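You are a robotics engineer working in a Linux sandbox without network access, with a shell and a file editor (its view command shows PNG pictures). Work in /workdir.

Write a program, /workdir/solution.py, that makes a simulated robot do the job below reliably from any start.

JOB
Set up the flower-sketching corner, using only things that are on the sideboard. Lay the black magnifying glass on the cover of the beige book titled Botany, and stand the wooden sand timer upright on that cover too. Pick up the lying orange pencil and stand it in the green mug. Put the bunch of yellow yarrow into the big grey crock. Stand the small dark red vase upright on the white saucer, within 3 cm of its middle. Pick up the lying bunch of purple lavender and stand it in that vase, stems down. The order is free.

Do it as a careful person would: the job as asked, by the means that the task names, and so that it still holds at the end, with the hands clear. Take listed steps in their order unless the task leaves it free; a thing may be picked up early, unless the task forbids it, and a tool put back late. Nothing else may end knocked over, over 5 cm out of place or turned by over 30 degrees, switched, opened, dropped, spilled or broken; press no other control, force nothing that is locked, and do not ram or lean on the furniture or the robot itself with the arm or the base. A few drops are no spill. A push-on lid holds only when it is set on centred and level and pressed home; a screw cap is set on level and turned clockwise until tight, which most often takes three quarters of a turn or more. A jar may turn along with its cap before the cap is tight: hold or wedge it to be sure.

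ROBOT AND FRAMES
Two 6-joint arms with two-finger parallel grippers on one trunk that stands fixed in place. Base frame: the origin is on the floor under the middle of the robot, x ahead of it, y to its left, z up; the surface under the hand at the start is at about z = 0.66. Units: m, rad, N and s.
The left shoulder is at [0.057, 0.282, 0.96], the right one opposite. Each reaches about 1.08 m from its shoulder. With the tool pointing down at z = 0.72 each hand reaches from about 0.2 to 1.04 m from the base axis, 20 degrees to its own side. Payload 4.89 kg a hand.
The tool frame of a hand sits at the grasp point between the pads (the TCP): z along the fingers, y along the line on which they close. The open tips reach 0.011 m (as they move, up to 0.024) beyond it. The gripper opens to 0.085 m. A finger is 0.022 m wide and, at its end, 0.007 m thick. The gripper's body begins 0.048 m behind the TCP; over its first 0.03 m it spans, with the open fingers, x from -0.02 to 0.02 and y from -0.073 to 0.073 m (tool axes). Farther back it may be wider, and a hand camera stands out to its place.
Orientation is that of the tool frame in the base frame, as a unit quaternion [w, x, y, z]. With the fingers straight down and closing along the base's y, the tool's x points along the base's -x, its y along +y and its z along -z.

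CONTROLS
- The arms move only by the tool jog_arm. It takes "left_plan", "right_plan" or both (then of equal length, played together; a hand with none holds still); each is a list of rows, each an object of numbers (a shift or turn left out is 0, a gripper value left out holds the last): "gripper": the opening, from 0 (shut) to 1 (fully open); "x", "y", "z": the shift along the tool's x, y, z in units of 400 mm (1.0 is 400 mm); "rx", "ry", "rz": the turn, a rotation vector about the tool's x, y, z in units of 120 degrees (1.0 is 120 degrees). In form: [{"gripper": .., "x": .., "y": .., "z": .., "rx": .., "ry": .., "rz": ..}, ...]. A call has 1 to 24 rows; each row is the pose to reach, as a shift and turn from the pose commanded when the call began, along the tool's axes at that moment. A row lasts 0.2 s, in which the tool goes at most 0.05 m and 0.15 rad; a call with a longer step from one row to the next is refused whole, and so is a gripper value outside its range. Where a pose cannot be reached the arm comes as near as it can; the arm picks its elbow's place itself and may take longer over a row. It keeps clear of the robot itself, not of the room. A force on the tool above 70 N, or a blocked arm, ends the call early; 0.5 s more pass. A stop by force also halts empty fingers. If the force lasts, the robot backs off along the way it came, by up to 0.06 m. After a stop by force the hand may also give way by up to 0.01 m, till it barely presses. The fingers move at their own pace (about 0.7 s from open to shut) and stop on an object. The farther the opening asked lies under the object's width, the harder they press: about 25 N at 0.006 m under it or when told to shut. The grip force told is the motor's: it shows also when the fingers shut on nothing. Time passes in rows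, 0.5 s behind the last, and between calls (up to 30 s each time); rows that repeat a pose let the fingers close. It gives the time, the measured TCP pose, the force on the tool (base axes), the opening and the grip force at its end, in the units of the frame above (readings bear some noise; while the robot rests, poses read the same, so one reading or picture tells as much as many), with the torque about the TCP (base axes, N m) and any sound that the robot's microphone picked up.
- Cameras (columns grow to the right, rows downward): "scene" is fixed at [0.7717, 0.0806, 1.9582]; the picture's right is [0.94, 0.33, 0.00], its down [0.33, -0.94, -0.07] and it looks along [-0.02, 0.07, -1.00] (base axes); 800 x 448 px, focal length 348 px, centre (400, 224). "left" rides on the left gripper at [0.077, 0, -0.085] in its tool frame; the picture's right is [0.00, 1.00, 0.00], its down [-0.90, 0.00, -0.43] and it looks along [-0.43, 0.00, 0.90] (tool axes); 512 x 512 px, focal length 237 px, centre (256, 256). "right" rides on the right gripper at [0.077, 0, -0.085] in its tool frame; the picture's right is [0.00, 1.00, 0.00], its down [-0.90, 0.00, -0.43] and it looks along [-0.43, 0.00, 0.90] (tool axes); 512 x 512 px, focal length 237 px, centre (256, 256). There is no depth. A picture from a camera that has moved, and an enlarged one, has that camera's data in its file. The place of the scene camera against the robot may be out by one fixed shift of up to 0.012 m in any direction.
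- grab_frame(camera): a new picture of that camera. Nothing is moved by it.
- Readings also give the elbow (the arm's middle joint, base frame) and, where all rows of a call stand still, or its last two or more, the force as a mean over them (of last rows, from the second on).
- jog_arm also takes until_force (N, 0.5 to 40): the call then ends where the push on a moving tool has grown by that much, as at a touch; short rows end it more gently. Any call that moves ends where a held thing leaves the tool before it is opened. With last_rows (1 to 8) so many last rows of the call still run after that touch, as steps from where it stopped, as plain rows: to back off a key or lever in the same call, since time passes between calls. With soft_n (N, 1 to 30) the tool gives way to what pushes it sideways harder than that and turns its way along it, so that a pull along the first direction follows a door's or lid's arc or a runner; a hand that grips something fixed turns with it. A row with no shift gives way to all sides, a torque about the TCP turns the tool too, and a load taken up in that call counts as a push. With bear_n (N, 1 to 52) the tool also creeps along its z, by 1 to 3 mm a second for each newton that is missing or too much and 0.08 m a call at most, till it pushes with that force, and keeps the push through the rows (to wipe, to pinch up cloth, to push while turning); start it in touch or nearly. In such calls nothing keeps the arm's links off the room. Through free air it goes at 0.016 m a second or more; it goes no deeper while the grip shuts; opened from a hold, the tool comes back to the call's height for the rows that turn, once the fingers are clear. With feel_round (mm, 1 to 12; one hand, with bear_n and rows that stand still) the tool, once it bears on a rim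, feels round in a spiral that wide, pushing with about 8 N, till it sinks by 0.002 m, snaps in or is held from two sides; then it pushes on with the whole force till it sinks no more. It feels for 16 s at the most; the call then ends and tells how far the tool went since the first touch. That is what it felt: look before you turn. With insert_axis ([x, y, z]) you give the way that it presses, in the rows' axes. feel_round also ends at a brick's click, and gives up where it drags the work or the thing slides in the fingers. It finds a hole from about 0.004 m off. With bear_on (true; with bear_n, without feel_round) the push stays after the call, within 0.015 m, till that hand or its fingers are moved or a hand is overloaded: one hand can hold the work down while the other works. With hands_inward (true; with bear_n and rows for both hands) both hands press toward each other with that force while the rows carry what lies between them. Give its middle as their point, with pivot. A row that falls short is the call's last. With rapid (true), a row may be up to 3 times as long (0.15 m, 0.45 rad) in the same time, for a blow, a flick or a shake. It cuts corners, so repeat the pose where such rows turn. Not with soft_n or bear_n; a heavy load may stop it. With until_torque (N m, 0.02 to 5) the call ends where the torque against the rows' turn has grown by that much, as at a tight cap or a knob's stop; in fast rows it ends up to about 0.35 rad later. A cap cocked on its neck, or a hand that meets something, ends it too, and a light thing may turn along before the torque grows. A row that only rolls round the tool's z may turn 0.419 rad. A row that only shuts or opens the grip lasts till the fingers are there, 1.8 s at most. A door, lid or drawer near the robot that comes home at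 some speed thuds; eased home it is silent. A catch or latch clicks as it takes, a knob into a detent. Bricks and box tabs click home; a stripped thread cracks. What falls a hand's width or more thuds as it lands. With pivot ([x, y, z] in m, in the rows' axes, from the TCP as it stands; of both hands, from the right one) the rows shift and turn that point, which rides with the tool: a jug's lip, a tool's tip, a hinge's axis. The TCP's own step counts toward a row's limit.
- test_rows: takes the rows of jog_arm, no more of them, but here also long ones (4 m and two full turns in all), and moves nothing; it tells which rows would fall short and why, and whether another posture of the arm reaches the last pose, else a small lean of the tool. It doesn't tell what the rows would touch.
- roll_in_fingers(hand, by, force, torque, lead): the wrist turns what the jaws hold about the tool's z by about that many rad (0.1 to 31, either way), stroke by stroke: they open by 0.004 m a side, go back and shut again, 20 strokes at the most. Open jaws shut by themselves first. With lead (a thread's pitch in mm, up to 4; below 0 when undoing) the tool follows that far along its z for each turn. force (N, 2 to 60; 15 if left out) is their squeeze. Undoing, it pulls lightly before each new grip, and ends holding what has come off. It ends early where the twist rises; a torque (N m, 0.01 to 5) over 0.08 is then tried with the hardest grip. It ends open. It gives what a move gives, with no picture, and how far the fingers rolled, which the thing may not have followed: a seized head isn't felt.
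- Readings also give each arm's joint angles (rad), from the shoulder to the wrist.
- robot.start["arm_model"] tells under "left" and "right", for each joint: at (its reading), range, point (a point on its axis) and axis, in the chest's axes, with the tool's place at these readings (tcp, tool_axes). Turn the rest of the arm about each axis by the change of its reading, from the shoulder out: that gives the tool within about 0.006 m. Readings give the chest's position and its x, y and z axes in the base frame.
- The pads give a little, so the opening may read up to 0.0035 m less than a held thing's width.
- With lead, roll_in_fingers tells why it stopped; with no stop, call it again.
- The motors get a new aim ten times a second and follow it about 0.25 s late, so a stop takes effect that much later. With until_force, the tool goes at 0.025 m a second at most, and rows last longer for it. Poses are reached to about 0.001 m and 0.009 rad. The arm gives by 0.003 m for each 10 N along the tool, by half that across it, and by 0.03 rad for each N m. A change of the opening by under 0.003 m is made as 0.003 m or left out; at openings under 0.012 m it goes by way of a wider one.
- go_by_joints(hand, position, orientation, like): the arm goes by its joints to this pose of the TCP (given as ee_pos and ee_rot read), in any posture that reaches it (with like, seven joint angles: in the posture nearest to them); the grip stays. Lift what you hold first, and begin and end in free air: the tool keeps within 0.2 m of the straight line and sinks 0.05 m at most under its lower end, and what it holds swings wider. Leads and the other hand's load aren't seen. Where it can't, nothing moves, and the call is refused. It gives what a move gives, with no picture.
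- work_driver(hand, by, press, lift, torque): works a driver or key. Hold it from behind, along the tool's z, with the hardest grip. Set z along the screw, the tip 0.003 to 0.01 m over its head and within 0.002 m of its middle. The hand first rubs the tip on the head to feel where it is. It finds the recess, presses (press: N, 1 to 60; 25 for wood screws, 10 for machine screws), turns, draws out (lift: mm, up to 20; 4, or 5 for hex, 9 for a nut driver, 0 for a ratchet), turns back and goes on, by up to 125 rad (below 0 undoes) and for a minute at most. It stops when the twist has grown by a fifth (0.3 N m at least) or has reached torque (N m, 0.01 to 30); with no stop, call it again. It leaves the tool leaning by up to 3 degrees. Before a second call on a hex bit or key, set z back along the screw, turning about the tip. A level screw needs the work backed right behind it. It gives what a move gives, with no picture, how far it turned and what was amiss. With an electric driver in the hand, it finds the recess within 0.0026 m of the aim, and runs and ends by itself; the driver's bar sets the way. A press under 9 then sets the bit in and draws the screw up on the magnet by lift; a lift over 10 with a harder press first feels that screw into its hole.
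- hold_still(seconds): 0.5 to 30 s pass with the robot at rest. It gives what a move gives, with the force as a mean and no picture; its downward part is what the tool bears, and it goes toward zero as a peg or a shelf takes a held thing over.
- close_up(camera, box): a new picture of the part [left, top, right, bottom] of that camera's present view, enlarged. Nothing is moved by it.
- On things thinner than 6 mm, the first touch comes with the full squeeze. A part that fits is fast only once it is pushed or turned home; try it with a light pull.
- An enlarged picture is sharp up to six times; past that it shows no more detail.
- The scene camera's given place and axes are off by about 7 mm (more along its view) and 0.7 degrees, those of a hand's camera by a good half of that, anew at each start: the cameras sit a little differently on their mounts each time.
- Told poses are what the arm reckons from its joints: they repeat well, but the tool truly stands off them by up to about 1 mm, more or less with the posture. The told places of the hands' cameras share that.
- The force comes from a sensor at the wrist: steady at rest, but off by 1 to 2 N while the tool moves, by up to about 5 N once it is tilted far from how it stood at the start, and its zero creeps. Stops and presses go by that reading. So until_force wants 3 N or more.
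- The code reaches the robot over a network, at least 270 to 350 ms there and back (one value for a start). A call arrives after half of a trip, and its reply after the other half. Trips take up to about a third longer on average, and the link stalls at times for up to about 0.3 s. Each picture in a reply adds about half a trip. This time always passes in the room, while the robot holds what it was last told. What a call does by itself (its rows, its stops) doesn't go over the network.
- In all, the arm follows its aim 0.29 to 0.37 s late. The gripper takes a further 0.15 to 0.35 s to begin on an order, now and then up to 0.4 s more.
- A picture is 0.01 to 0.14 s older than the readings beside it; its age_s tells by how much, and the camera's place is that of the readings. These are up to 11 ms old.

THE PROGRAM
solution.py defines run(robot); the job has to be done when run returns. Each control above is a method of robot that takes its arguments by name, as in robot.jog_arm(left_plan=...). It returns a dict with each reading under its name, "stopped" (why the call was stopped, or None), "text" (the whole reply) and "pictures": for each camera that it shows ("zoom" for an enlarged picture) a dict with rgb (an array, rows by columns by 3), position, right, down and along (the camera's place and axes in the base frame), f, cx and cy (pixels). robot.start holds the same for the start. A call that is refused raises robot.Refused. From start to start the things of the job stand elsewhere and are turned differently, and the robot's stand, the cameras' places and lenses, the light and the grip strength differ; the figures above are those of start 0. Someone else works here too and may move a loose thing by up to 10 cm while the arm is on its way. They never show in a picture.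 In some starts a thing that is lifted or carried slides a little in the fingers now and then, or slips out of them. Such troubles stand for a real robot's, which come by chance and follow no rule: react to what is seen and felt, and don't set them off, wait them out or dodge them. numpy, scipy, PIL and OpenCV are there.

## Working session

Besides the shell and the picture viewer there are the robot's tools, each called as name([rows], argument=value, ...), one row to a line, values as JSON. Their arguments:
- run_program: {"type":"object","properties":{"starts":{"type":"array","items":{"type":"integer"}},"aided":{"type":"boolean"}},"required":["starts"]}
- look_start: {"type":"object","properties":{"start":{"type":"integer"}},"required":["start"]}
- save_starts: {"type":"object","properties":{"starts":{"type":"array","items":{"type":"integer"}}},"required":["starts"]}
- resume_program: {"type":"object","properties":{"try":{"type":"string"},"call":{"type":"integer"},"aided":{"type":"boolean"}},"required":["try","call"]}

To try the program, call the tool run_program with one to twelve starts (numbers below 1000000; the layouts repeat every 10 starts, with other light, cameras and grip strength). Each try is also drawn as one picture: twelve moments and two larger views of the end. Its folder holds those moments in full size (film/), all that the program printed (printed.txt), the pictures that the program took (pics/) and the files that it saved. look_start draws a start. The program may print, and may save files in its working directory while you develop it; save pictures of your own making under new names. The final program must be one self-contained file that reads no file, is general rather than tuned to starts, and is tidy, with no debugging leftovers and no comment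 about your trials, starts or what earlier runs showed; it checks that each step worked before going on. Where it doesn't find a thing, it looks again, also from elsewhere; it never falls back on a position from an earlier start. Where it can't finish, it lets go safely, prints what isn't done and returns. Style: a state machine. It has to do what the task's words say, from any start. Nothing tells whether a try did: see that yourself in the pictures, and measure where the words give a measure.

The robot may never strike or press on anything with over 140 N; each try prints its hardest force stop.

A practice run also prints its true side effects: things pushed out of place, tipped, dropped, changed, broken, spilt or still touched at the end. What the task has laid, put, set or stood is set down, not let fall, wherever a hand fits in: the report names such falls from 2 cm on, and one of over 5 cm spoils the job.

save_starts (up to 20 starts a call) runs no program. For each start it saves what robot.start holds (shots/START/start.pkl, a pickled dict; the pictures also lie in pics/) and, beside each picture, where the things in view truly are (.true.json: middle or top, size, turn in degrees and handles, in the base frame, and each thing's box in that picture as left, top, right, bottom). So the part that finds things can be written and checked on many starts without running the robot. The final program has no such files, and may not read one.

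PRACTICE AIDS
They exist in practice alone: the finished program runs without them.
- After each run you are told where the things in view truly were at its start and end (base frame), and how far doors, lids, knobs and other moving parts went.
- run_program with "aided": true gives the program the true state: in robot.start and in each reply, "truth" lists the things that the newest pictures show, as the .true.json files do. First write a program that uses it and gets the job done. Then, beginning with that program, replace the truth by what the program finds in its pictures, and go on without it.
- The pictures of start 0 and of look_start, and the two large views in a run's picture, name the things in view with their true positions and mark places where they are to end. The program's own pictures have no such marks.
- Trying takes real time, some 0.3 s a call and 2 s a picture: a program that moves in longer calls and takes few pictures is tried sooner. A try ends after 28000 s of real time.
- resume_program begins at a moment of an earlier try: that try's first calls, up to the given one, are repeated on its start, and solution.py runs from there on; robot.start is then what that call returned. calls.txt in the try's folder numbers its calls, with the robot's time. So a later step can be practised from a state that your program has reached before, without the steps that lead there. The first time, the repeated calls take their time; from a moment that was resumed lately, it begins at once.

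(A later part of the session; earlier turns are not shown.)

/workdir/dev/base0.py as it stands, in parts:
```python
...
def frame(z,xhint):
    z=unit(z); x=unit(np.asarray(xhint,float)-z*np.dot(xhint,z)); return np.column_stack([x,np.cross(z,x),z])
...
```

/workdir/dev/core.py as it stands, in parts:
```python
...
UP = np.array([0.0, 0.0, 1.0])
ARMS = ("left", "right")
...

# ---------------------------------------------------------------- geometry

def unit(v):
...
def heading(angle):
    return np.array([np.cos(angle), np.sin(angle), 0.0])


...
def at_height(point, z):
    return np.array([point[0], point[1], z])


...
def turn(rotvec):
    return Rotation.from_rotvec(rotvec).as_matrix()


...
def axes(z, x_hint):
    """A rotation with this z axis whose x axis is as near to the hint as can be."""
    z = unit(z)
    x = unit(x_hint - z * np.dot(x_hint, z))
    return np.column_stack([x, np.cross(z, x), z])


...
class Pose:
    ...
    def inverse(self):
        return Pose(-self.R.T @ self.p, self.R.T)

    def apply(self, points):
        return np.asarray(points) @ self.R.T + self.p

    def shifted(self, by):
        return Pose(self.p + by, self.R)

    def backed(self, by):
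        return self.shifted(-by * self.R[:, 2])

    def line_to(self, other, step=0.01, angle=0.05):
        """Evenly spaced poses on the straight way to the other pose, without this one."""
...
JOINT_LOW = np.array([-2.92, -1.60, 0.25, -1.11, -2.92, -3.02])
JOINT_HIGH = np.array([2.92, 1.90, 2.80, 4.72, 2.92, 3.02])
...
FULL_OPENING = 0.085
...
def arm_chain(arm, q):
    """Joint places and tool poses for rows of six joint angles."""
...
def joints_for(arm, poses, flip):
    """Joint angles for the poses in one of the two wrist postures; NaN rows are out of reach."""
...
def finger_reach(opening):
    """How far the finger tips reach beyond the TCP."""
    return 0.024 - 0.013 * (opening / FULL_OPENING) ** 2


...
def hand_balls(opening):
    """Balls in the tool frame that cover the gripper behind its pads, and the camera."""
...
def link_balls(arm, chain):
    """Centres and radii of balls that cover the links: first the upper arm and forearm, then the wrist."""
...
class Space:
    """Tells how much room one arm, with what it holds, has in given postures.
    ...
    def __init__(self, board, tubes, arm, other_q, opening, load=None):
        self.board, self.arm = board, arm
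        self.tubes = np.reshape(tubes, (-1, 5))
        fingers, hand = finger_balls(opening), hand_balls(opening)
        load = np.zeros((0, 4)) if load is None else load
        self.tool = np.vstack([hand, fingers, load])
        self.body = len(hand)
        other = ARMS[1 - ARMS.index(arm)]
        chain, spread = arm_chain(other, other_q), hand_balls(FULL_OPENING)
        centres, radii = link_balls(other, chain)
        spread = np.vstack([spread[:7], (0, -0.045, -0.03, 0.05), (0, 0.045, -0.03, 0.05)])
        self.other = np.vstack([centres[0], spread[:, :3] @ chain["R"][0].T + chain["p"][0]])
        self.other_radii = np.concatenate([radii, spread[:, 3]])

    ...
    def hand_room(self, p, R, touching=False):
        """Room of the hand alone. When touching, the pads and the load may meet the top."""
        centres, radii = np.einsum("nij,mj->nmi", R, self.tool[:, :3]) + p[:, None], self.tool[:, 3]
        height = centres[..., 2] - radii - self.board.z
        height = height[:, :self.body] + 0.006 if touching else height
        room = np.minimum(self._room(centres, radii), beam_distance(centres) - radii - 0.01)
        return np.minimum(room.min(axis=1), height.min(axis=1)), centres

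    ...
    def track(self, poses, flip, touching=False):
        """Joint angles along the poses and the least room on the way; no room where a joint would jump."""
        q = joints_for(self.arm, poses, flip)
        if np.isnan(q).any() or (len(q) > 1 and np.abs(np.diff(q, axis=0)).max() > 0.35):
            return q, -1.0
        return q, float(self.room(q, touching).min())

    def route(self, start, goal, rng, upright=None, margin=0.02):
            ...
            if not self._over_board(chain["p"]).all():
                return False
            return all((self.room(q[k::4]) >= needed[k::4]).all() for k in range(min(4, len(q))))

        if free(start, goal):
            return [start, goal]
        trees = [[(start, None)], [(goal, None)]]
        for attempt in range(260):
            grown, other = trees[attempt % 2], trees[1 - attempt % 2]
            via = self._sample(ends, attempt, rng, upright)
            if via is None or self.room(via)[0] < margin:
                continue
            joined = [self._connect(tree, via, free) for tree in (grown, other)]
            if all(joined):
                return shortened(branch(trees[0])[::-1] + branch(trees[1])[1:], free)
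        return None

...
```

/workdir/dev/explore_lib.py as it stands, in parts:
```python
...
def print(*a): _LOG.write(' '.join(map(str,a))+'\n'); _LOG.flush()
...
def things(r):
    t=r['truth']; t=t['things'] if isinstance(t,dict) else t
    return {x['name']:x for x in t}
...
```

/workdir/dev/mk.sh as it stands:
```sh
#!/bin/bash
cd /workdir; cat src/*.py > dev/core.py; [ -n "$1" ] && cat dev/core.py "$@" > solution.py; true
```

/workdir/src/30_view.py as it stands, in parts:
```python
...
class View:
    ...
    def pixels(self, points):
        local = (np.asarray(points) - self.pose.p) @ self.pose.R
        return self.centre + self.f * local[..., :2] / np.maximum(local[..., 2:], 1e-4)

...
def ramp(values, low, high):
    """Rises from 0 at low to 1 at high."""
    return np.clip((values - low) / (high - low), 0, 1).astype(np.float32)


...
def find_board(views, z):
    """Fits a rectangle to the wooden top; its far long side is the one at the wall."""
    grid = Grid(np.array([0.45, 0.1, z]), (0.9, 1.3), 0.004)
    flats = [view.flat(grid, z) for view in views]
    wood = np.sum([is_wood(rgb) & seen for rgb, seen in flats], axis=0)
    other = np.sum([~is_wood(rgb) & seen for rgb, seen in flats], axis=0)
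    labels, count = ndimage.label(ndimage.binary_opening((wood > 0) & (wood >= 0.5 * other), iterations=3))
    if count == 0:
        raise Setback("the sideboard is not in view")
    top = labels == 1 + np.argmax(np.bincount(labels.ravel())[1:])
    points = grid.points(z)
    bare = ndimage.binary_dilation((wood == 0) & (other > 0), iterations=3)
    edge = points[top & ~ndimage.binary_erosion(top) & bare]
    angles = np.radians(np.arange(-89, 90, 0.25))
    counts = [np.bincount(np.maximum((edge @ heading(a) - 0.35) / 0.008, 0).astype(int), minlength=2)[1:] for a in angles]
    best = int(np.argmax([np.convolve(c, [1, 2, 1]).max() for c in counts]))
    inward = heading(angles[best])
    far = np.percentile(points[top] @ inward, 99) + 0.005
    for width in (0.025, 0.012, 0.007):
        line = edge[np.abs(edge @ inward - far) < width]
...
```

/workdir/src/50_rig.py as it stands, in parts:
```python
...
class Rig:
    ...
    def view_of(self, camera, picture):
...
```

```bash
cd /workdir && cat > src/35_things.py <<'EOF'
# ---------------------------------------------------------------- the things
# A standing thing's frame lies under its middle. A lying thing's frame lies on the top under its lower end (the
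# magnifier's under its lens), with x along it. The book's frame lies in the middle of its cover, with y along it.

X_AXIS, Y_AXIS = heading(0.0), heading(np.pi / 2)
BOOK_SIZE, BOOK_TOP = np.array([0.171, 0.22]), 0.04
CROCK_HEIGHT, CROCK_RIM, CROCK_MOUTH, CROCK_FLOOR = 0.238, 0.091, 0.077, 0.013
MUG_HEIGHT, MUG_RIM, MUG_FLOOR = 0.095, 0.039, 0.007
VASE_HEIGHT, VASE_LIP, VASE_BELLY, VASE_FLOOR = 0.111, 0.0178, 0.034, 0.005
TIMER_HEIGHT, TIMER_RADIUS = 0.081, 0.017
SAUCER_HEIGHT, SAUCER_RADIUS, SAUCER_FLOOR = 0.018, 0.06, 0.007
LENS_RADIUS, LENS_TO_END = 0.023, 0.081
LENGTH = {"pencil": 0.178, "lavender": 0.207, "yarrow": 0.21}
AXIS_HEIGHT = {"pencil": 0.0035, "lavender": 0.008, "yarrow": 0.012}

BODY = {name: np.array(balls, float) for name, balls in {
    "magnifier": [(*(0.018 * heading(a)[:2]), 0.004, 0.007) for a in np.arange(0, 6.2, 0.7)]
                 + [(x, 0, 0.004, 0.005) for x in np.arange(0.03, 0.08, 0.012)],
    "timer": [(0, 0, z, 0.02) for z in (0.018, 0.04, 0.063)],
    "vase": [(0, 0, 0.035, 0.035), (0, 0, 0.06, 0.026), (0, 0, 0.094, 0.02)],
    "pencil": [(x, 0, 0.0035, 0.0045) for x in np.linspace(0.004, 0.174, 12)],
    "lavender": [(x, 0, 0.008, 0.007) for x in (0.006, 0.02, 0.034, 0.048)]
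                + [(x, 0, 0.012, 0.013) for x in (0.07, 0.09, 0.11, 0.13)]
                + [(x, y, 0.013, 0.014) for x in (0.155, 0.175, 0.195) for y in (-0.012, 0.012)],
    "yarrow": [(x, 0, 0.01, 0.008) for x in (0.007, 0.022, 0.037, 0.052)]
              + [(x, y * x, 0.016, 0.012) for x in (0.08, 0.11, 0.14, 0.165) for y in (-0.14, 0.14)]
              + [(0.193, y, 0.019, 0.018) for y in np.linspace(-0.041, 0.041, 5)],
}.items()}

HOLDER = {"magnifier": "book", "timer": "book", "yarrow": "crock", "vase": "saucer", "lavender": "vase", "pencil": "mug"}
WORDS = {"magnifier": "the magnifying glass lies on the book", "timer": "the sand timer stands on the book",
         "yarrow": "the yarrow is in the crock", "vase": "the vase stands on the saucer",
         "lavender": "the lavender stands in the vase", "pencil": "the pencil stands in the mug"}


def tubes_of(name, pose):
    """Upright tubes (x, y, inner radius, outer radius, top) that cover a thing."""
    x, y, z = pose.p
    if name in BODY:
        return [(*c[:2], -1, r, c[2] + r) for c, r in zip(pose.apply(BODY[name][:, :3]), BODY[name][:, 3])]
    if name == "book":
        spots = pose.apply([(a, b, 0) for a in (-0.05, 0.05) for b in (-0.075, 0, 0.075)])
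        return [(*spot[:2], -1, 0.06, z) for spot in spots]
    return {"crock": [(x, y, CROCK_MOUTH, 0.098, z + CROCK_HEIGHT)],
            "saucer": [(x, y, -1, SAUCER_RADIUS, z + SAUCER_HEIGHT)],
            "mug": [(x, y, MUG_RIM - 0.006, MUG_RIM + 0.002, z + MUG_HEIGHT)]
                   + [(*pose.apply([out, 0, 0])[:2], -1, 0.016, z + 0.085) for out in (0.052, 0.064)]}[name]


@dataclass
class Scene:
    """What is known of the sideboard: where the things are, and tubes that cover whatever else lies on it."""
    board: Board
    things: dict = field(default_factory=dict)
    clutter: list = field(default_factory=list)

    def tubes(self, without=()):
        return self.clutter + [tube for name, pose in self.things.items() if name not in without
                               for tube in tubes_of(name, pose)]


EOF
cat > src/60_grasp.py <<'EOF'
# ---------------------------------------------------------------- grasps and set-downs

@dataclass(frozen=True)
class Grip:
    """How the fingers take a thing: their opening beforehand, its width between the pads, and the tips' height."""
    opening: float
    width: float
    tip_height: float = None
    gentle: bool = False


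GRIP = {"magnifier": Grip(0.035, 0.007, 0.0008), "timer": Grip(0.06, 0.0335), "vase": Grip(0.062, 0.0355),
        "pencil": Grip(0.03, 0.007, 0.0008), "lavender": Grip(0.048, 0.024, 0.002, gentle=True),
        "yarrow": Grip(0.085, 0.0645, 0.003, gentle=True)}
HOVER, LIFT, RETREAT = 0.11, 0.07, 0.07
YAWS = np.radians(np.arange(0, 360, 15))


def tip_depth(R, opening):
    """How far the lowest edge of the finger tips lies below the TCP."""
    return -R[2, 2] * finger_reach(opening) + 0.011 * abs(R[2, 0])


def lying_grasp(name, at, lean, camera_side):
    """The tool leans toward the thing's upper end; the pads' edge on that side crosses the thing at `at`."""
    grip = GRIP[name]
    R = axes(-np.cos(lean) * UP - np.sin(lean) * X_AXIS, camera_side * X_AXIS)
    height = grip.tip_height + tip_depth(R, grip.width)
    rise = height - 1.3 * AXIS_HEIGHT.get(name, 0.003)
    return Pose(np.array([at - 0.011 / np.cos(lean) + rise * np.tan(lean), 0, height]), R)


def grasps(name):
    """Tool poses in the thing's frame, each with a cost."""
    if name in ("timer", "vase"):
        height = {"timer": TIMER_HEIGHT - 0.006, "vase": VASE_HEIGHT - 0.004}[name]
        return [(1.5 * abs(lean), Pose(height * UP, turn(yaw * UP) @ turn(lean * Y_AXIS) @ axes(-UP, X_AXIS)))
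                for lean in np.radians([0, 20, -20, 40, -40]) for yaw in YAWS]
    if name == "magnifier":
        return [(4 * abs(lean), lying_grasp(name, 0.05, lean, side))
                for lean in np.radians([0, 10, -10, 20, -20]) for side in (1, -1)]
    if name == "pencil":
        reverse = Pose(LENGTH[name] * X_AXIS, turn(np.pi * UP))
        found = [(abs(lean - 0.35), lying_grasp(name, 0.14, lean, side))
                 for lean in np.radians([0, 10, 20, 30, 40]) for side in (1, -1)]
        return found + [(cost, reverse @ pose) for cost, pose in found]
    if name == "lavender":
        return [(2 * abs(lean - 0.5) + (side > 0), lying_grasp(name, 0.127, lean, side))
                for lean in np.radians([0, 10, 20, 30, 40]) for side in (1, -1)]
    return [(abs(lean - 0.7), lying_grasp(name, 0.151, lean, side))
            for lean in np.radians([20, 30, 40, 48]) for side in (1, -1)]


def stood(name, foot, yaw, lean):
    """The pose of a lying thing that is stood with its lower end at foot, leaning away from the hand."""
    R = turn(yaw * UP) @ turn((lean - np.pi / 2) * Y_AXIS)
    return Pose(foot - AXIS_HEIGHT[name] * R[:, 2], R)


def set_downs(name, scene, grasp):
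    """Tool poses at which the thing is in its place, each with a cost."""
    holder = scene.things[HOLDER[name]]
    if HOLDER[name] == "book":
        middle = np.array([(LENS_TO_END - LENS_RADIUS) / 2 if name == "magnifier" else 0, 0, 0])
        spots = [(20 * abs(x), holder.apply([x, y, 0])) for x in (0, -0.02, 0.02) for y in (-0.047, 0.047)]
        poses = [(cost, Pose(spot, turn(yaw * UP)) @ Pose(-middle, np.eye(3))) for cost, spot in spots for yaw in YAWS]
    elif name == "vase":
        poses = [(0.0, Pose(holder.p + SAUCER_FLOOR * UP, turn(yaw * UP))) for yaw in YAWS]
    elif name == "pencil":
        grasp = grasp if grasp.p[0] > LENGTH[name] / 2 else Pose(LENGTH[name] * X_AXIS, turn(np.pi * UP)) @ grasp
        poses = [(2 * abs(lean - 0.2), stood(name, holder.p + MUG_FLOOR * UP, yaw, lean))
                 for lean in (0.2, 0.0) for yaw in YAWS]
    elif name == "lavender":
        poses = [(0.0, stood(name, holder.p + VASE_FLOOR * UP, yaw, 0.0)) for yaw in YAWS]
    else:
        poses = [(60 * height, stood(name, holder.p + (CROCK_FLOOR + height) * UP - back * heading(yaw), yaw, lean))
                 for height in np.arange(0, 0.11, 0.01) for yaw in YAWS for lean in np.radians([5, 15, 25])
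                 for back in 0.14 * np.sin(lean) + np.array([-0.02, -0.005, 0.01]) if back < 0.062]
    return [(cost, pose @ grasp) for cost, pose in poses]


def load_of(name, grasp):
    """Balls in the tool frame that cover the held thing."""
    return np.column_stack([grasp.inverse().apply(BODY[name][:, :3]), BODY[name][:, 3]])


def rise_over_holder(name, scene, pose, grasp):
    """How far above its set-down the tool has to be for the thing to clear its holder."""
    rim = {"yarrow": CROCK_HEIGHT, "lavender": VASE_HEIGHT, "pencil": MUG_HEIGHT}.get(name, 0.02)
    lowest = pose.apply(load_of(name, grasp)[:, :3])[:, 2].min()
    return scene.things[HOLDER[name]].p[2] + rim + 0.035 - lowest


def strain(q, room):
    """A cost for postures that are tight, stretched or near a joint's limit."""
    limits = np.minimum(q - JOINT_LOW, JOINT_HIGH - q).min(axis=-1)
    return (2 * ramp(room, 0.03, 0.0) + ramp(limits, 0.35, 0.0) + ramp(np.abs(q[..., 4]), 0.6, 0.2)
            + ramp(q[..., 2], 0.9, 0.25))


@dataclass
class SetDown:
    cost: float
    pose: Pose
    above: Pose
    q_above: np.ndarray
    retreat: Pose


@dataclass
class Transfer:
    """A way to take one thing to its place; the grasp is given in the thing's frame."""
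    name: str
    arm: str
    cost: float
    grasp: Pose
    q_hover: np.ndarray
    q_lifted: np.ndarray
    set_down: SetDown


class Planner:
    """Chooses among grasps and set-downs, with the idle arm taken to stand in the given postures."""

    def __init__(self, scene, idle):
        self.scene, self.idle = scene, idle

    def space(self, arm, opening, without=(), load=None):
        return Space(self.scene.board, self.scene.tubes(without), arm, self.idle[other(arm)], opening, load)

    def transfers(self, name, present, count=3):
        """The best few transfers, cheapest first; present gives each arm's posture."""
        thing, grip, options = self.scene.things[name], GRIP[name], grasps(name)
        poses = [thing @ grasp for _, grasp in options]
        ranked = []
        for arm in ARMS:
            for flip in (1, -1):
                q = joints_for(arm, poses, flip)
                room = self.space(arm, grip.opening, [name]).room(q, touching=True)
                cost = strain(q, room) + 0.12 * np.abs(q - present[arm]).sum(axis=1) + (flip * present[arm][4] < 0)
                ranked += [(options[k][0] + cost[k], arm, flip, k) for k in np.flatnonzero(room > 0.002)]
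        found, tried = [], {}
        for cost, arm, flip, k in sorted(ranked):
            tried[arm, flip] = tried.get((arm, flip), 0) + 1
            if len(found) >= count and cost > sorted(t.cost for t in found)[count - 1] or tried[arm, flip] > 12:
                continue
            transfer = self._complete(name, arm, flip, cost, options[k][1])
            found += [transfer] if transfer else []
        return sorted(found, key=lambda transfer: transfer.cost)[:count]

    def _complete(self, name, arm, flip, cost, grasp):
        pose, grip = self.scene.things[name] @ grasp, GRIP[name]
        q_in, room_in = self.space(arm, grip.opening, [name]).track(pose.line_to(pose.backed(HOVER), 0.02), flip, True)
        q_up, room_up = self.space(arm, grip.width, [name]).track(pose.line_to(pose.shifted(LIFT * UP), 0.02), flip, True)
        if min(room_in, room_up) < 0.002:
            return None
        set_downs_found = self.set_downs(name, arm, grasp, q_up[-1], 1)
        if not set_downs_found:
            return None
        return Transfer(name, arm, cost + set_downs_found[0].cost, grasp, q_in[-1], q_up[-1], set_downs_found[0])

    def set_downs(self, name, arm, grasp, start, count):
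        """The best few set-downs for a held thing, in the wrist posture of start."""
        flip, grip, options = np.sign(start[4]), GRIP[name], set_downs(name, self.scene, grasp)
        load = load_of(name, grasp)
        opened = self.space(arm, min(grip.width + 0.016, FULL_OPENING), [name])
        loaded = self.space(arm, grip.width, [name] + [HOLDER[name]] * (name != "yarrow"), load)
        q = joints_for(arm, [pose for _, pose in options], flip)
        rough = np.array([cost for cost, _ in options]) + 0.2 * np.abs(q - start).sum(axis=1)
        usable = np.flatnonzero(~np.isnan(rough))
        if not len(usable):
            return []
        chain = arm_chain(arm, q[usable])
        room = np.minimum(opened.hand_room(chain["p"], chain["R"], True)[0], loaded.hand_room(chain["p"], chain["R"], True)[0])
        cost = (rough[usable] + strain(q[usable], room))[room > 0.002]
        found = []
        for cost, k in sorted(zip(cost, usable[room > 0.002]))[:25]:
            pose = options[k][1]
            above = pose.shifted(rise_over_holder(name, self.scene, pose, grasp) * UP)
            retreat = above if name == "yarrow" else pose.backed(RETREAT)
            q_down, room_down = loaded.track(pose.line_to(above, 0.02), flip, True)
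            if room_down > 0.002 and min(opened.track(pose.line_to(end, 0.02), flip, True)[1] for end in (above, retreat)) > 0.002:
                found.append(SetDown(cost, pose, above, q_down[-1], retreat))
                if len(found) == count:
                    break
        return found


def parked(arm):
    """A folded posture, turned outward."""
    return np.array([-0.9, -0.55, 2.15, 1.6, np.pi / 2, 0.0])


EOF
python - <<'EOF'
import re
p='/workdir/src/00_head.py'; s=open(p).read()
s=s.replace('''# ---------------------------------------------------------------- geometry
''','''def other(arm):
    return ARMS[1 - ARMS.index(arm)]


# ---------------------------------------------------------------- geometry
''')
open(p,'w').write(s)
p='/workdir/src/20_plan.py'; s=open(p).read()
s=s.replace('''        other = ARMS[1 - ARMS.index(arm)]
        chain, spread = arm_chain(other, other_q), hand_balls(FULL_OPENING)
        centres, radii = link_balls(other, chain)''','''        chain, spread = arm_chain(other(arm), other_q), hand_balls(FULL_OPENING)
        centres, radii = link_balls(other(arm), chain)''')
s=s.replace("grown, other = trees[attempt % 2], trees[1 - attempt % 2]\n            ","").replace("for tree in (grown, other)]","for tree in trees]")
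open(p,'w').write(s)
p='/workdir/src/30_view.py'; s=open(p).read()
s=s.replace("other = np.sum([~is_wood","rest = np.sum([~is_wood").replace("wood >= 0.5 * other","wood >= 0.5 * rest").replace("(other > 0), it","(rest > 0), it")
open(p,'w').write(s)
EOF
cat > dev/truth.py <<'EOF'
NAMES={'magnifying glass':'magnifier','botany book':'book','sand timer':'timer','pencil':'pencil','mug':'mug','yarrow bunch':'yarrow','stoneware crock':'crock','glazed vase':'vase','saucer':'saucer','lavender bunch':'lavender'}
def truth_poses(things):
    out={}
    for t in things:
        n=NAMES.get(t['name'])
        if n is None: continue
        yaw=np.radians(t['yaw']); R=turn(yaw*UP)
        if n=='mug':
            if 'top' in t: out[n]=Pose(at_height(t['top'],.66),R)
            elif n not in out: out[n]=Pose(at_height(t['centre'],.66)-.018*R[:,0],R)
            continue
        c=np.array(t['centre']); f=at_height(c,t['foot_top_z'][0])
        if n=='book': out[n]=Pose(at_height(c,.7),R)
        elif n=='pencil': R=turn((yaw+np.pi/2)*UP); out[n]=Pose(at_height(c,.66)-.089*R[:,0],R)
        elif n in LENGTH: out[n]=Pose(at_height(c,.66)-LENGTH[n]/2*R[:,0],R)
        elif n=='magnifier': R=turn((yaw+MAGFLIP)*UP); out[n]=Pose(f-.029*R[:,0],R)
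        else: out[n]=Pose(f,np.eye(3))
    return out
MAGFLIP=0
EOF
cat > dev/t3.py <<'EOF'
import sys; sys.path.insert(0,'dev')
from core import *
exec(open('dev/truth.py').read())
import pickle,time,json
np.set_printoptions(precision=3,suppress=True,linewidth=160)
class R: pass
ims=[]
for s in range(10):
    r=R(); r.start=pickle.load(open(f'shots/{s}/start.pkl','rb')); rig=Rig(r)
    views=[rig.view_of(c,p) for c,p in r.start['pictures'].items()]
    b=find_board(views,.66)
    T=truth_poses([t for c in ('scene','left','right') for t in json.load(open(f'shots/{s}/pics/000_{c}.true.json'))['things']])
    sc=Scene(b,T); pl=Planner(sc,{a:parked(a) for a in ARMS})
    print('==',s,[round(float(pl.space(a,.085).room(parked(a))[0]),3) for a in ARMS],set(NAMES.values())-set(T))
    if s<4:
        v=views[1]; im=v.rgb.copy()
        for n in ('magnifier','mug'):
            if n in T:
                for t in tubes_of(n,T[n]): cv2.circle(im,tuple(v.pixels([t[0],t[1],t[4]]).astype(int).tolist()),1,(0,255,255),-1)
        ims.append(im[:320])
    for n in HOLDER:
        if n not in T or HOLDER[n] not in T: continue
        t0=time.time(); tr=pl.transfers(n,pl.idle)
        if not tr: print('  ',n,'NONE',round(time.time()-t0,1)); continue
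        t=tr[0]; P=t.set_down.pose
        print('  ',n,t.arm,np.sign(t.q_hover[4]),'cost',round(t.cost,2),'lean',round(np.degrees(np.arccos(-t.grasp.R[2,2]))),'side',np.sign(t.grasp.R[0,0]),'z',round(P.p[2],3),'tool',P.R[:,2],round(time.time()-t0,1))
        sc.things[n]=P@t.grasp.inverse()
cv2.imwrite('dev/o.png',np.vstack([np.hstack(ims[:2]),np.hstack(ims[2:])])[...,::-1])
EOF
bash dev/mk.sh; python dev/t3.py
```

```text
== 0 [0.071, 0.096] {'mug'}
   magnifier right 1.0 cost 3.4 lean 10 side -1.0 z 0.726 tool [ 0.123  0.123 -0.985] 0.2
   timer right 1.0 cost 2.23 lean 20 side -1.0 z 0.775 tool [ 0.342 -0.    -0.94 ] 0.4
   yarrow right 1.0 cost 7.72 lean 40 side -1.0 z 0.884 tool [ 0.554  0.148 -0.819] 1.2
   vase left 1.0 cost 0.58 lean 0 side -1.0 z 0.774 tool [ 0.  0. -1.] 0.2
   lavender NONE 0.0
== 1 [0.023, 0.096] {'mug'}
   magnifier right 1.0 cost 3.47 lean 10 side -1.0 z 0.726 tool [-0.123 -0.123 -0.985] 0.3/workdir/dev/t3.py:26: RuntimeWarning: invalid value encountered in arccos
  print('  ',n,t.arm,np.sign(t.q_hover[4]),'cost',round(t.cost,2),'lean',round(np.degrees(np.arccos(-t.grasp.R[2,2]))),'side',np.sign(t.grasp.R[0,0]),'z',round(P.p[2],3),'tool',P.R[:,2],round(time.time()-t0,1))
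Traceback (most recent call last):
  File "/workdir/dev/t3.py", line 26, in <module>
    print('  ',n,t.arm,np.sign(t.q_hover[4]),'cost',round(t.cost,2),'lean',round(np.degrees(np.arccos(-t.grasp.R[2,2]))),'side',np.sign(t.grasp.R[0,0]),'z',round(P.p[2],3),'tool',P.R[:,2],round(time.time()-t0,1))
                                                                           ~~~~~^^^^^^^^^^^^^^^^^^^^^^^^^^^^^^^^^^^^^^^^
ValueError: cannot convert float NaN to integer
```

View /workdir/dev/o.png

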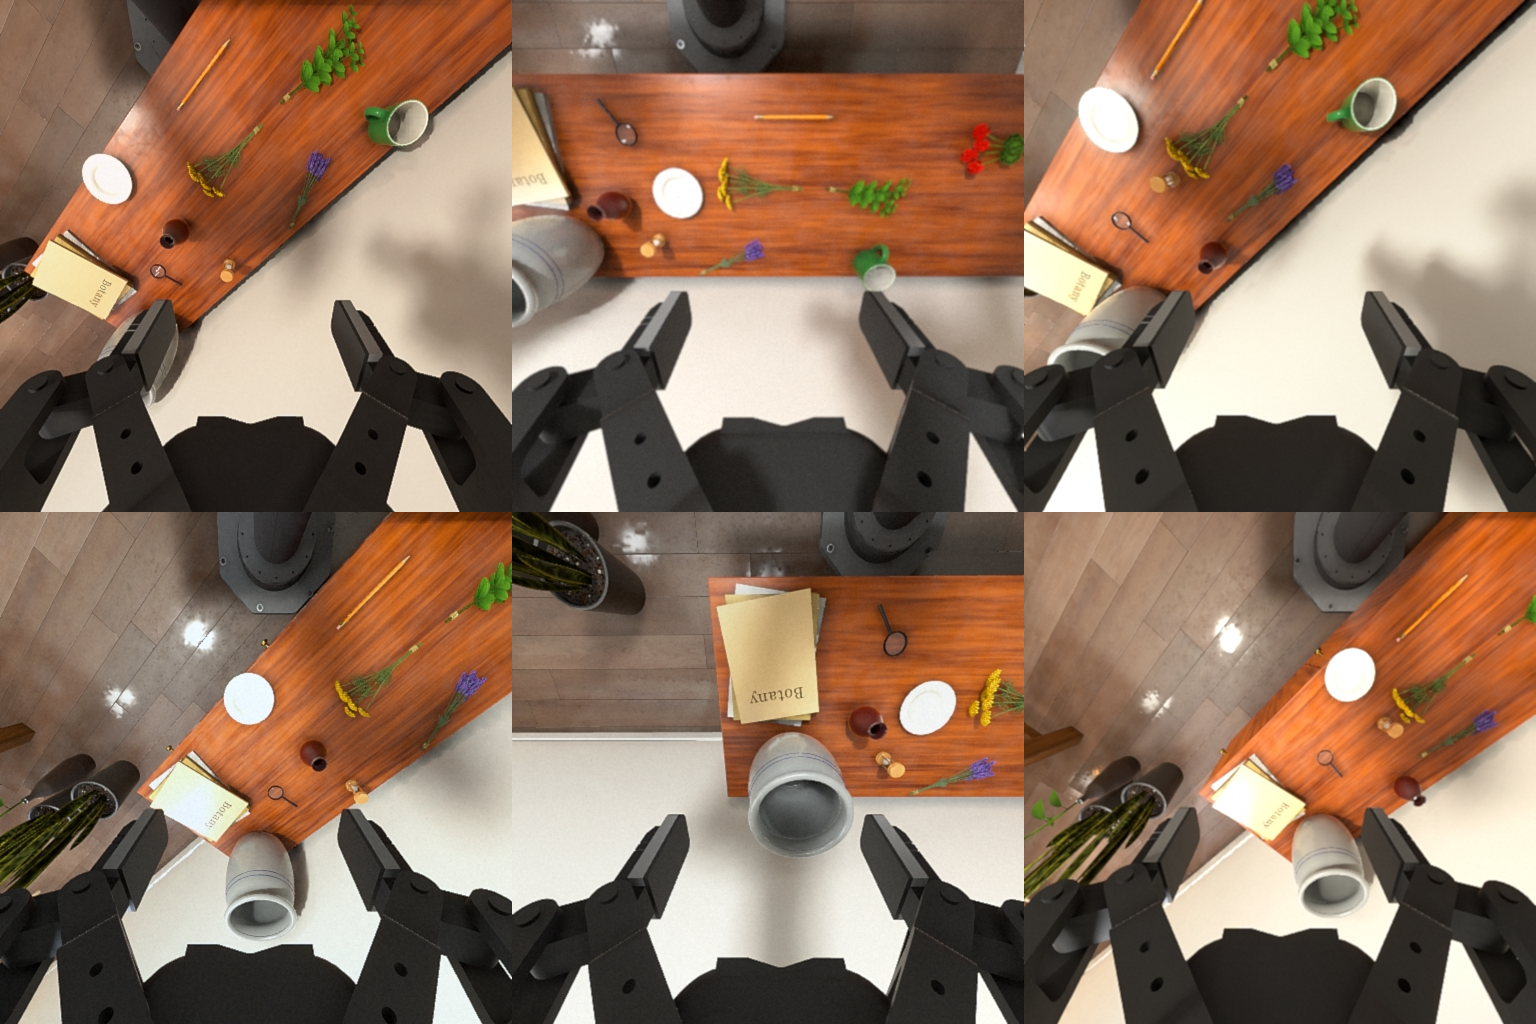

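```bash
cd /workdir && grep -oh '"name": "[a-z ]*"' shots/*/pics/*.true.json | sort | uniq -c; grep -oh '{"name": "[a-z ]*mug"[^}]*}' shots/[0-3]/pics/*.true.json | head -8; sed -i 's/np.arccos(-t.grasp.R\[2,2\])/np.arccos(min(1,-t.grasp.R[2,2]))/' dev/t3.py
```

```text
     60 "name": "botany book"
     60 "name": "glazed vase"
     60 "name": "lavender bunch"
     60 "name": "magnifying glass"
     45 "name": "mug"
     60 "name": "pencil"
     24 "name": "red vase"
     60 "name": "sand timer"
     60 "name": "saucer"
     60 "name": "stoneware crock"
      3 "name": "tea plant book"
     60 "name": "yarrow bunch"
{"name": "mug", "top": [0.604, 0.356, 0.667], "size": [0.051, 0.051], "yaw": 152.0}
{"name": "mug", "top": [0.604, 0.356, 0.667], "size": [0.051, 0.051], "yaw": 152.0}
{"name": "mug", "top": [0.604, 0.356, 0.667], "size": [0.051, 0.051], "yaw": 152.0}
{"name": "mug", "top": [0.452, 0.363, 0.667], "size": [0.051, 0.051], "yaw": 151.0}
{"name": "mug", "top": [0.452, 0.363, 0.667], "size": [0.051, 0.051], "yaw": 151.0}
{"name": "mug", "top": [0.452, 0.363, 0.667], "size": [0.051, 0.051], "yaw": 151.0}
```

```bash
cd /workdir && grep -o '{"name": "tea plant book"[^}]*}' shots/*/pics/*.true.json; grep -L '"mug"' shots/*/pics/000_left.true.json; python - <<'EOF'
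import cv2,numpy as np,json
ims=[]
for s in range(10):
    im=cv2.imread(f'/workdir/shots/{s}/pics/000_right.png'); t=[t for t in json.load(open(f'/workdir/shots/{s}/pics/000_right.true.json'))['things'] if t['name']=='botany book'][0]
    l,tp,r,b=t['box']; cx,cy=(l+r)//2,(tp+b)//2
    im=cv2.copyMakeBorder(im,100,100,100,100,cv2.BORDER_CONSTANT)
    ims.append(cv2.resize(im[cy:cy+200,cx:cx+200],(300,300),interpolation=cv2.INTER_CUBIC))
cv2.imwrite('/workdir/dev/o.png',np.vstack([np.hstack(ims[:5]),np.hstack(ims[5:])]))
EOF
```

```text
shots/15/pics/000_left.true.json:{"name": "tea plant book", "centre": [0.479, -0.415, 0.687], "size": [0.171, 0.23, 0.009], "yaw": -90.0, "tilt": 0, "foot_top_z": [0.683, 0.692], "box": [0, 89, 53, 207]}
shots/15/pics/000_right.true.json:{"name": "tea plant book", "centre": [0.479, -0.415, 0.687], "size": [0.171, 0.23, 0.009], "yaw": -90.0, "tilt": 0, "foot_top_z": [0.683, 0.692], "box": [160, 125, 250, 239]}
shots/15/pics/000_scene.true.json:{"name": "tea plant book", "centre": [0.479, -0.415, 0.687], "size": [0.171, 0.23, 0.009], "yaw": -90.0, "tilt": 0, "foot_top_z": [0.683, 0.692], "box": [306, 318, 379, 374]}
shots/0/pics/000_left.true.json
shots/1/pics/000_left.true.json
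shots/11/pics/000_left.true.json
shots/15/pics/000_left.true.json
shots/5/pics/000_left.true.json
```

View /workdir/dev/o.png

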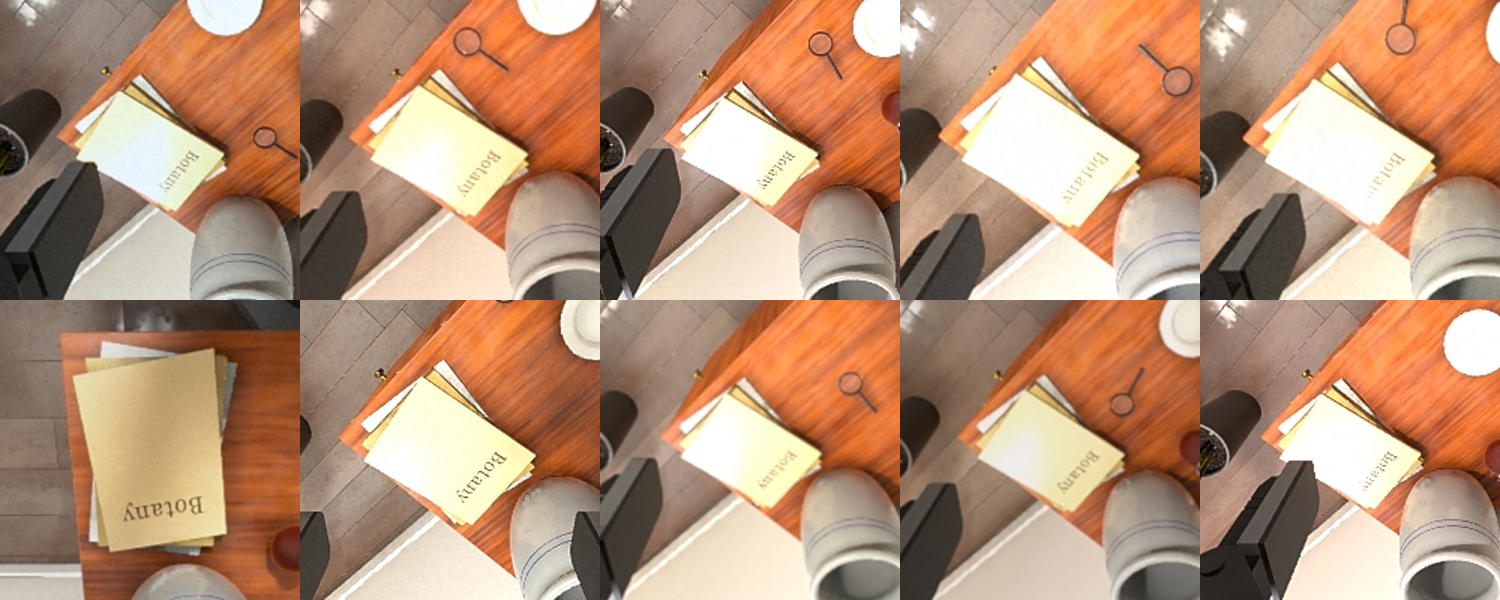

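```bash
cd /workdir && python dev/t3.py
```

```text
== 0 [0.071, 0.096] {'mug'}
   magnifier right 1.0 cost 3.4 lean 10 side -1.0 z 0.726 tool [ 0.123  0.123 -0.985] 0.3
   timer right 1.0 cost 2.23 lean 20 side -1.0 z 0.775 tool [ 0.342 -0.    -0.94 ] 0.6
   yarrow right 1.0 cost 7.72 lean 40 side -1.0 z 0.884 tool [ 0.554  0.148 -0.819] 1.7
   vase left 1.0 cost 0.58 lean 0 side -1.0 z 0.774 tool [ 0.  0. -1.] 0.3
   lavender NONE 0.1
== 1 [0.023, 0.096] {'mug'}
   magnifier right 1.0 cost 3.47 lean 10 side -1.0 z 0.726 tool [-0.123 -0.123 -0.985] 0.4
   timer right 1.0 cost 1.49 lean 0 side 1.0 z 0.775 tool [ 0.  0. -1.] 0.4
   yarrow right 1.0 cost 6.33 lean 40 side 1.0 z 0.847 tool [ 0.366 -0.211 -0.906] 2.8
   vase right 1.0 cost 1.62 lean 20 side -1.0 z 0.774 tool [ 0.33  -0.089 -0.94 ] 0.2
   lavender NONE 0.1
== 2 [0.065, 0.096] set()
   magnifier right 1.0 cost 3.31 lean 10 side -1.0 z 0.726 tool [-0.168 -0.045 -0.985] 0.4
   timer right 1.0 cost 1.4 lean 0 side -1.0 z 0.775 tool [ 0.  0. -1.] 0.4
   yarrow right 1.0 cost 7.51 lean 40 side -1.0 z 0.884 tool [ 0.554  0.148 -0.819] 1.5
   vase left 1.0 cost 0.73 lean 0 side -1.0 z 0.774 tool [ 0.  0. -1.] 0.3
   lavender NONE 0.2
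   pencil left 1.0 cost 1.27 lean 20 side 1.0 z 0.805 tool [ 0.824  0.221 -0.522] 0.3
== 3 [0.024, 0.096] set()
   magnifier right 1.0 cost 3.28 lean 10 side 1.0 z 0.726 tool [-0.15  -0.087 -0.985] 0.4
   timer right 1.0 cost 1.07 lean 0 side -1.0 z 0.775 tool [ 0.  0. -1.] 0.5
   yarrow right 1.0 cost 6.52 lean 40 side 1.0 z 0.847 tool [ 0.366 -0.211 -0.906] 2.1
   vase right 1.0 cost 1.69 lean 20 side -1.0 z 0.774 tool [ 0.33   0.089 -0.94 ] 0.2
   lavender NONE 0.1
   pencil left 1.0 cost 1.33 lean 20 side 1.0 z 0.805 tool [ 0.     0.853 -0.522] 0.3
== 4 [0.016, 0.096] set()
   magnifier right 1.0 cost 3.29 lean 10 side 1.0 z 0.726 tool [-0.15   0.087 -0.985] 0.5
   timer right 1.0 cost 2.59 lean 40 side 1.0 z 0.775 tool [ 0.557 -0.321 -0.766] 0.4
   yarrow left 1.0 cost 6.5 lean 40 side -1.0 z 0.867 tool [ 0.408 -0.109 -0.906] 2.7
   vase right 1.0 cost 0.78 lean 0 side -1.0 z 0.774 tool [ 0.  0. -1.] 0.2
   lavender NONE 0.2
   pencil left 1.0 cost 1.3 lean 20 side 1.0 z 0.805 tool [ 0.     0.853 -0.522] 0.2
== 5 [0.096, 0.096] {'mug'}
   magnifier right 1.0 cost 3.22 lean 10 side 1.0 z 0.726 tool [-0.174  0.    -0.985] 0.6
   timer right 1.0 cost 2.03 lean 0 side -1.0 z 0.775 tool [ 0.  0. -1.] 0.5
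   yarrow right 1.0 cost 7.32 lean 40 side -1.0 z 0.867 tool [-0.211 -0.366 -0.906] 4.2
   vase right 1.0 cost 0.54 lean 0 side -1.0 z 0.774 tool [ 0.  0. -1.] 0.2
   lavender NONE 0.2
== 6 [0.016, 0.096] set()
   magnifier right 1.0 cost 3.46 lean 10 side 1.0 z 0.726 tool [-0.045  0.168 -0.985] 0.6
   timer right 1.0 cost 1.52 lean 20 side -1.0 z 0.775 tool [ 0.342 -0.    -0.94 ] 0.2
   yarrow right 1.0 cost 6.32 lean 40 side 1.0 z 0.847 tool [ 0.366 -0.211 -0.906] 3.2
   vase right 1.0 cost 0.96 lean 0 side -1.0 z 0.774 tool [ 0.  0. -1.] 0.1
   lavender NONE 0.2
   pencil left 1.0 cost 1.31 lean 20 side 1.0 z 0.805 tool [-0.221  0.824 -0.522] 0.3
== 7 [0.017, 0.096] set()
   magnifier right 1.0 cost 3.28 lean 10 side -1.0 z 0.726 tool [-0.168 -0.045 -0.985] 0.4
   timer right 1.0 cost 0.96 lean 0 side 1.0 z 0.775 tool [ 0.  0. -1.] 0.5
   yarrow right 1.0 cost 6.52 lean 40 side 1.0 z 0.847 tool [ 0.366 -0.211 -0.906] 2.2
   vase right 1.0 cost 1.19 lean 0 side -1.0 z 0.774 tool [ 0.  0. -1.] 0.2
   lavender NONE 0.1
   pencil left 1.0 cost 1.37 lean 20 side 1.0 z 0.805 tool [-0.221  0.824 -0.522] 0.3
== 8 [0.082, 0.096] set()
   magnifier right 1.0 cost 3.26 lean 10 side 1.0 z 0.726 tool [-0.123  0.123 -0.985] 0.3
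   timer right 1.0 cost 3.97 lean 20 side -1.0 z 0.775 tool [ 0.33  -0.089 -0.94 ] 0.1
   yarrow right 1.0 cost 6.83 lean 40 side -1.0 z 0.867 tool [ 0.408  0.109 -0.906] 2.1
   vase left 1.0 cost 0.9 lean 0 side -1.0 z 0.774 tool [ 0.  0. -1.] 0.2
   lavender NONE 0.0
   pencil left 1.0 cost 1.32 lean 20 side 1.0 z 0.805 tool [-0.221  0.824 -0.522] 0.3
== 9 [0.015, 0.096] set()
   magnifier right 1.0 cost 3.53 lean 10 side 1.0 z 0.726 tool [-0.087  0.15  -0.985] 0.5
   timer right 1.0 cost 0.85 lean 0 side -1.0 z 0.775 tool [ 0.  0. -1.] 0.4
   yarrow right 1.0 cost 6.67 lean 40 side -1.0 z 0.867 tool [ 0.366 -0.211 -0.906] 3.0
   vase right 1.0 cost 1.33 lean 0 side -1.0 z 0.774 tool [ 0.  0. -1.] 0.2
   lavender NONE 0.1
   pencil left 1.0 cost 1.34 lean 20 side 1.0 z 0.805 tool [-0.221  0.824 -0.522] 0.4
```

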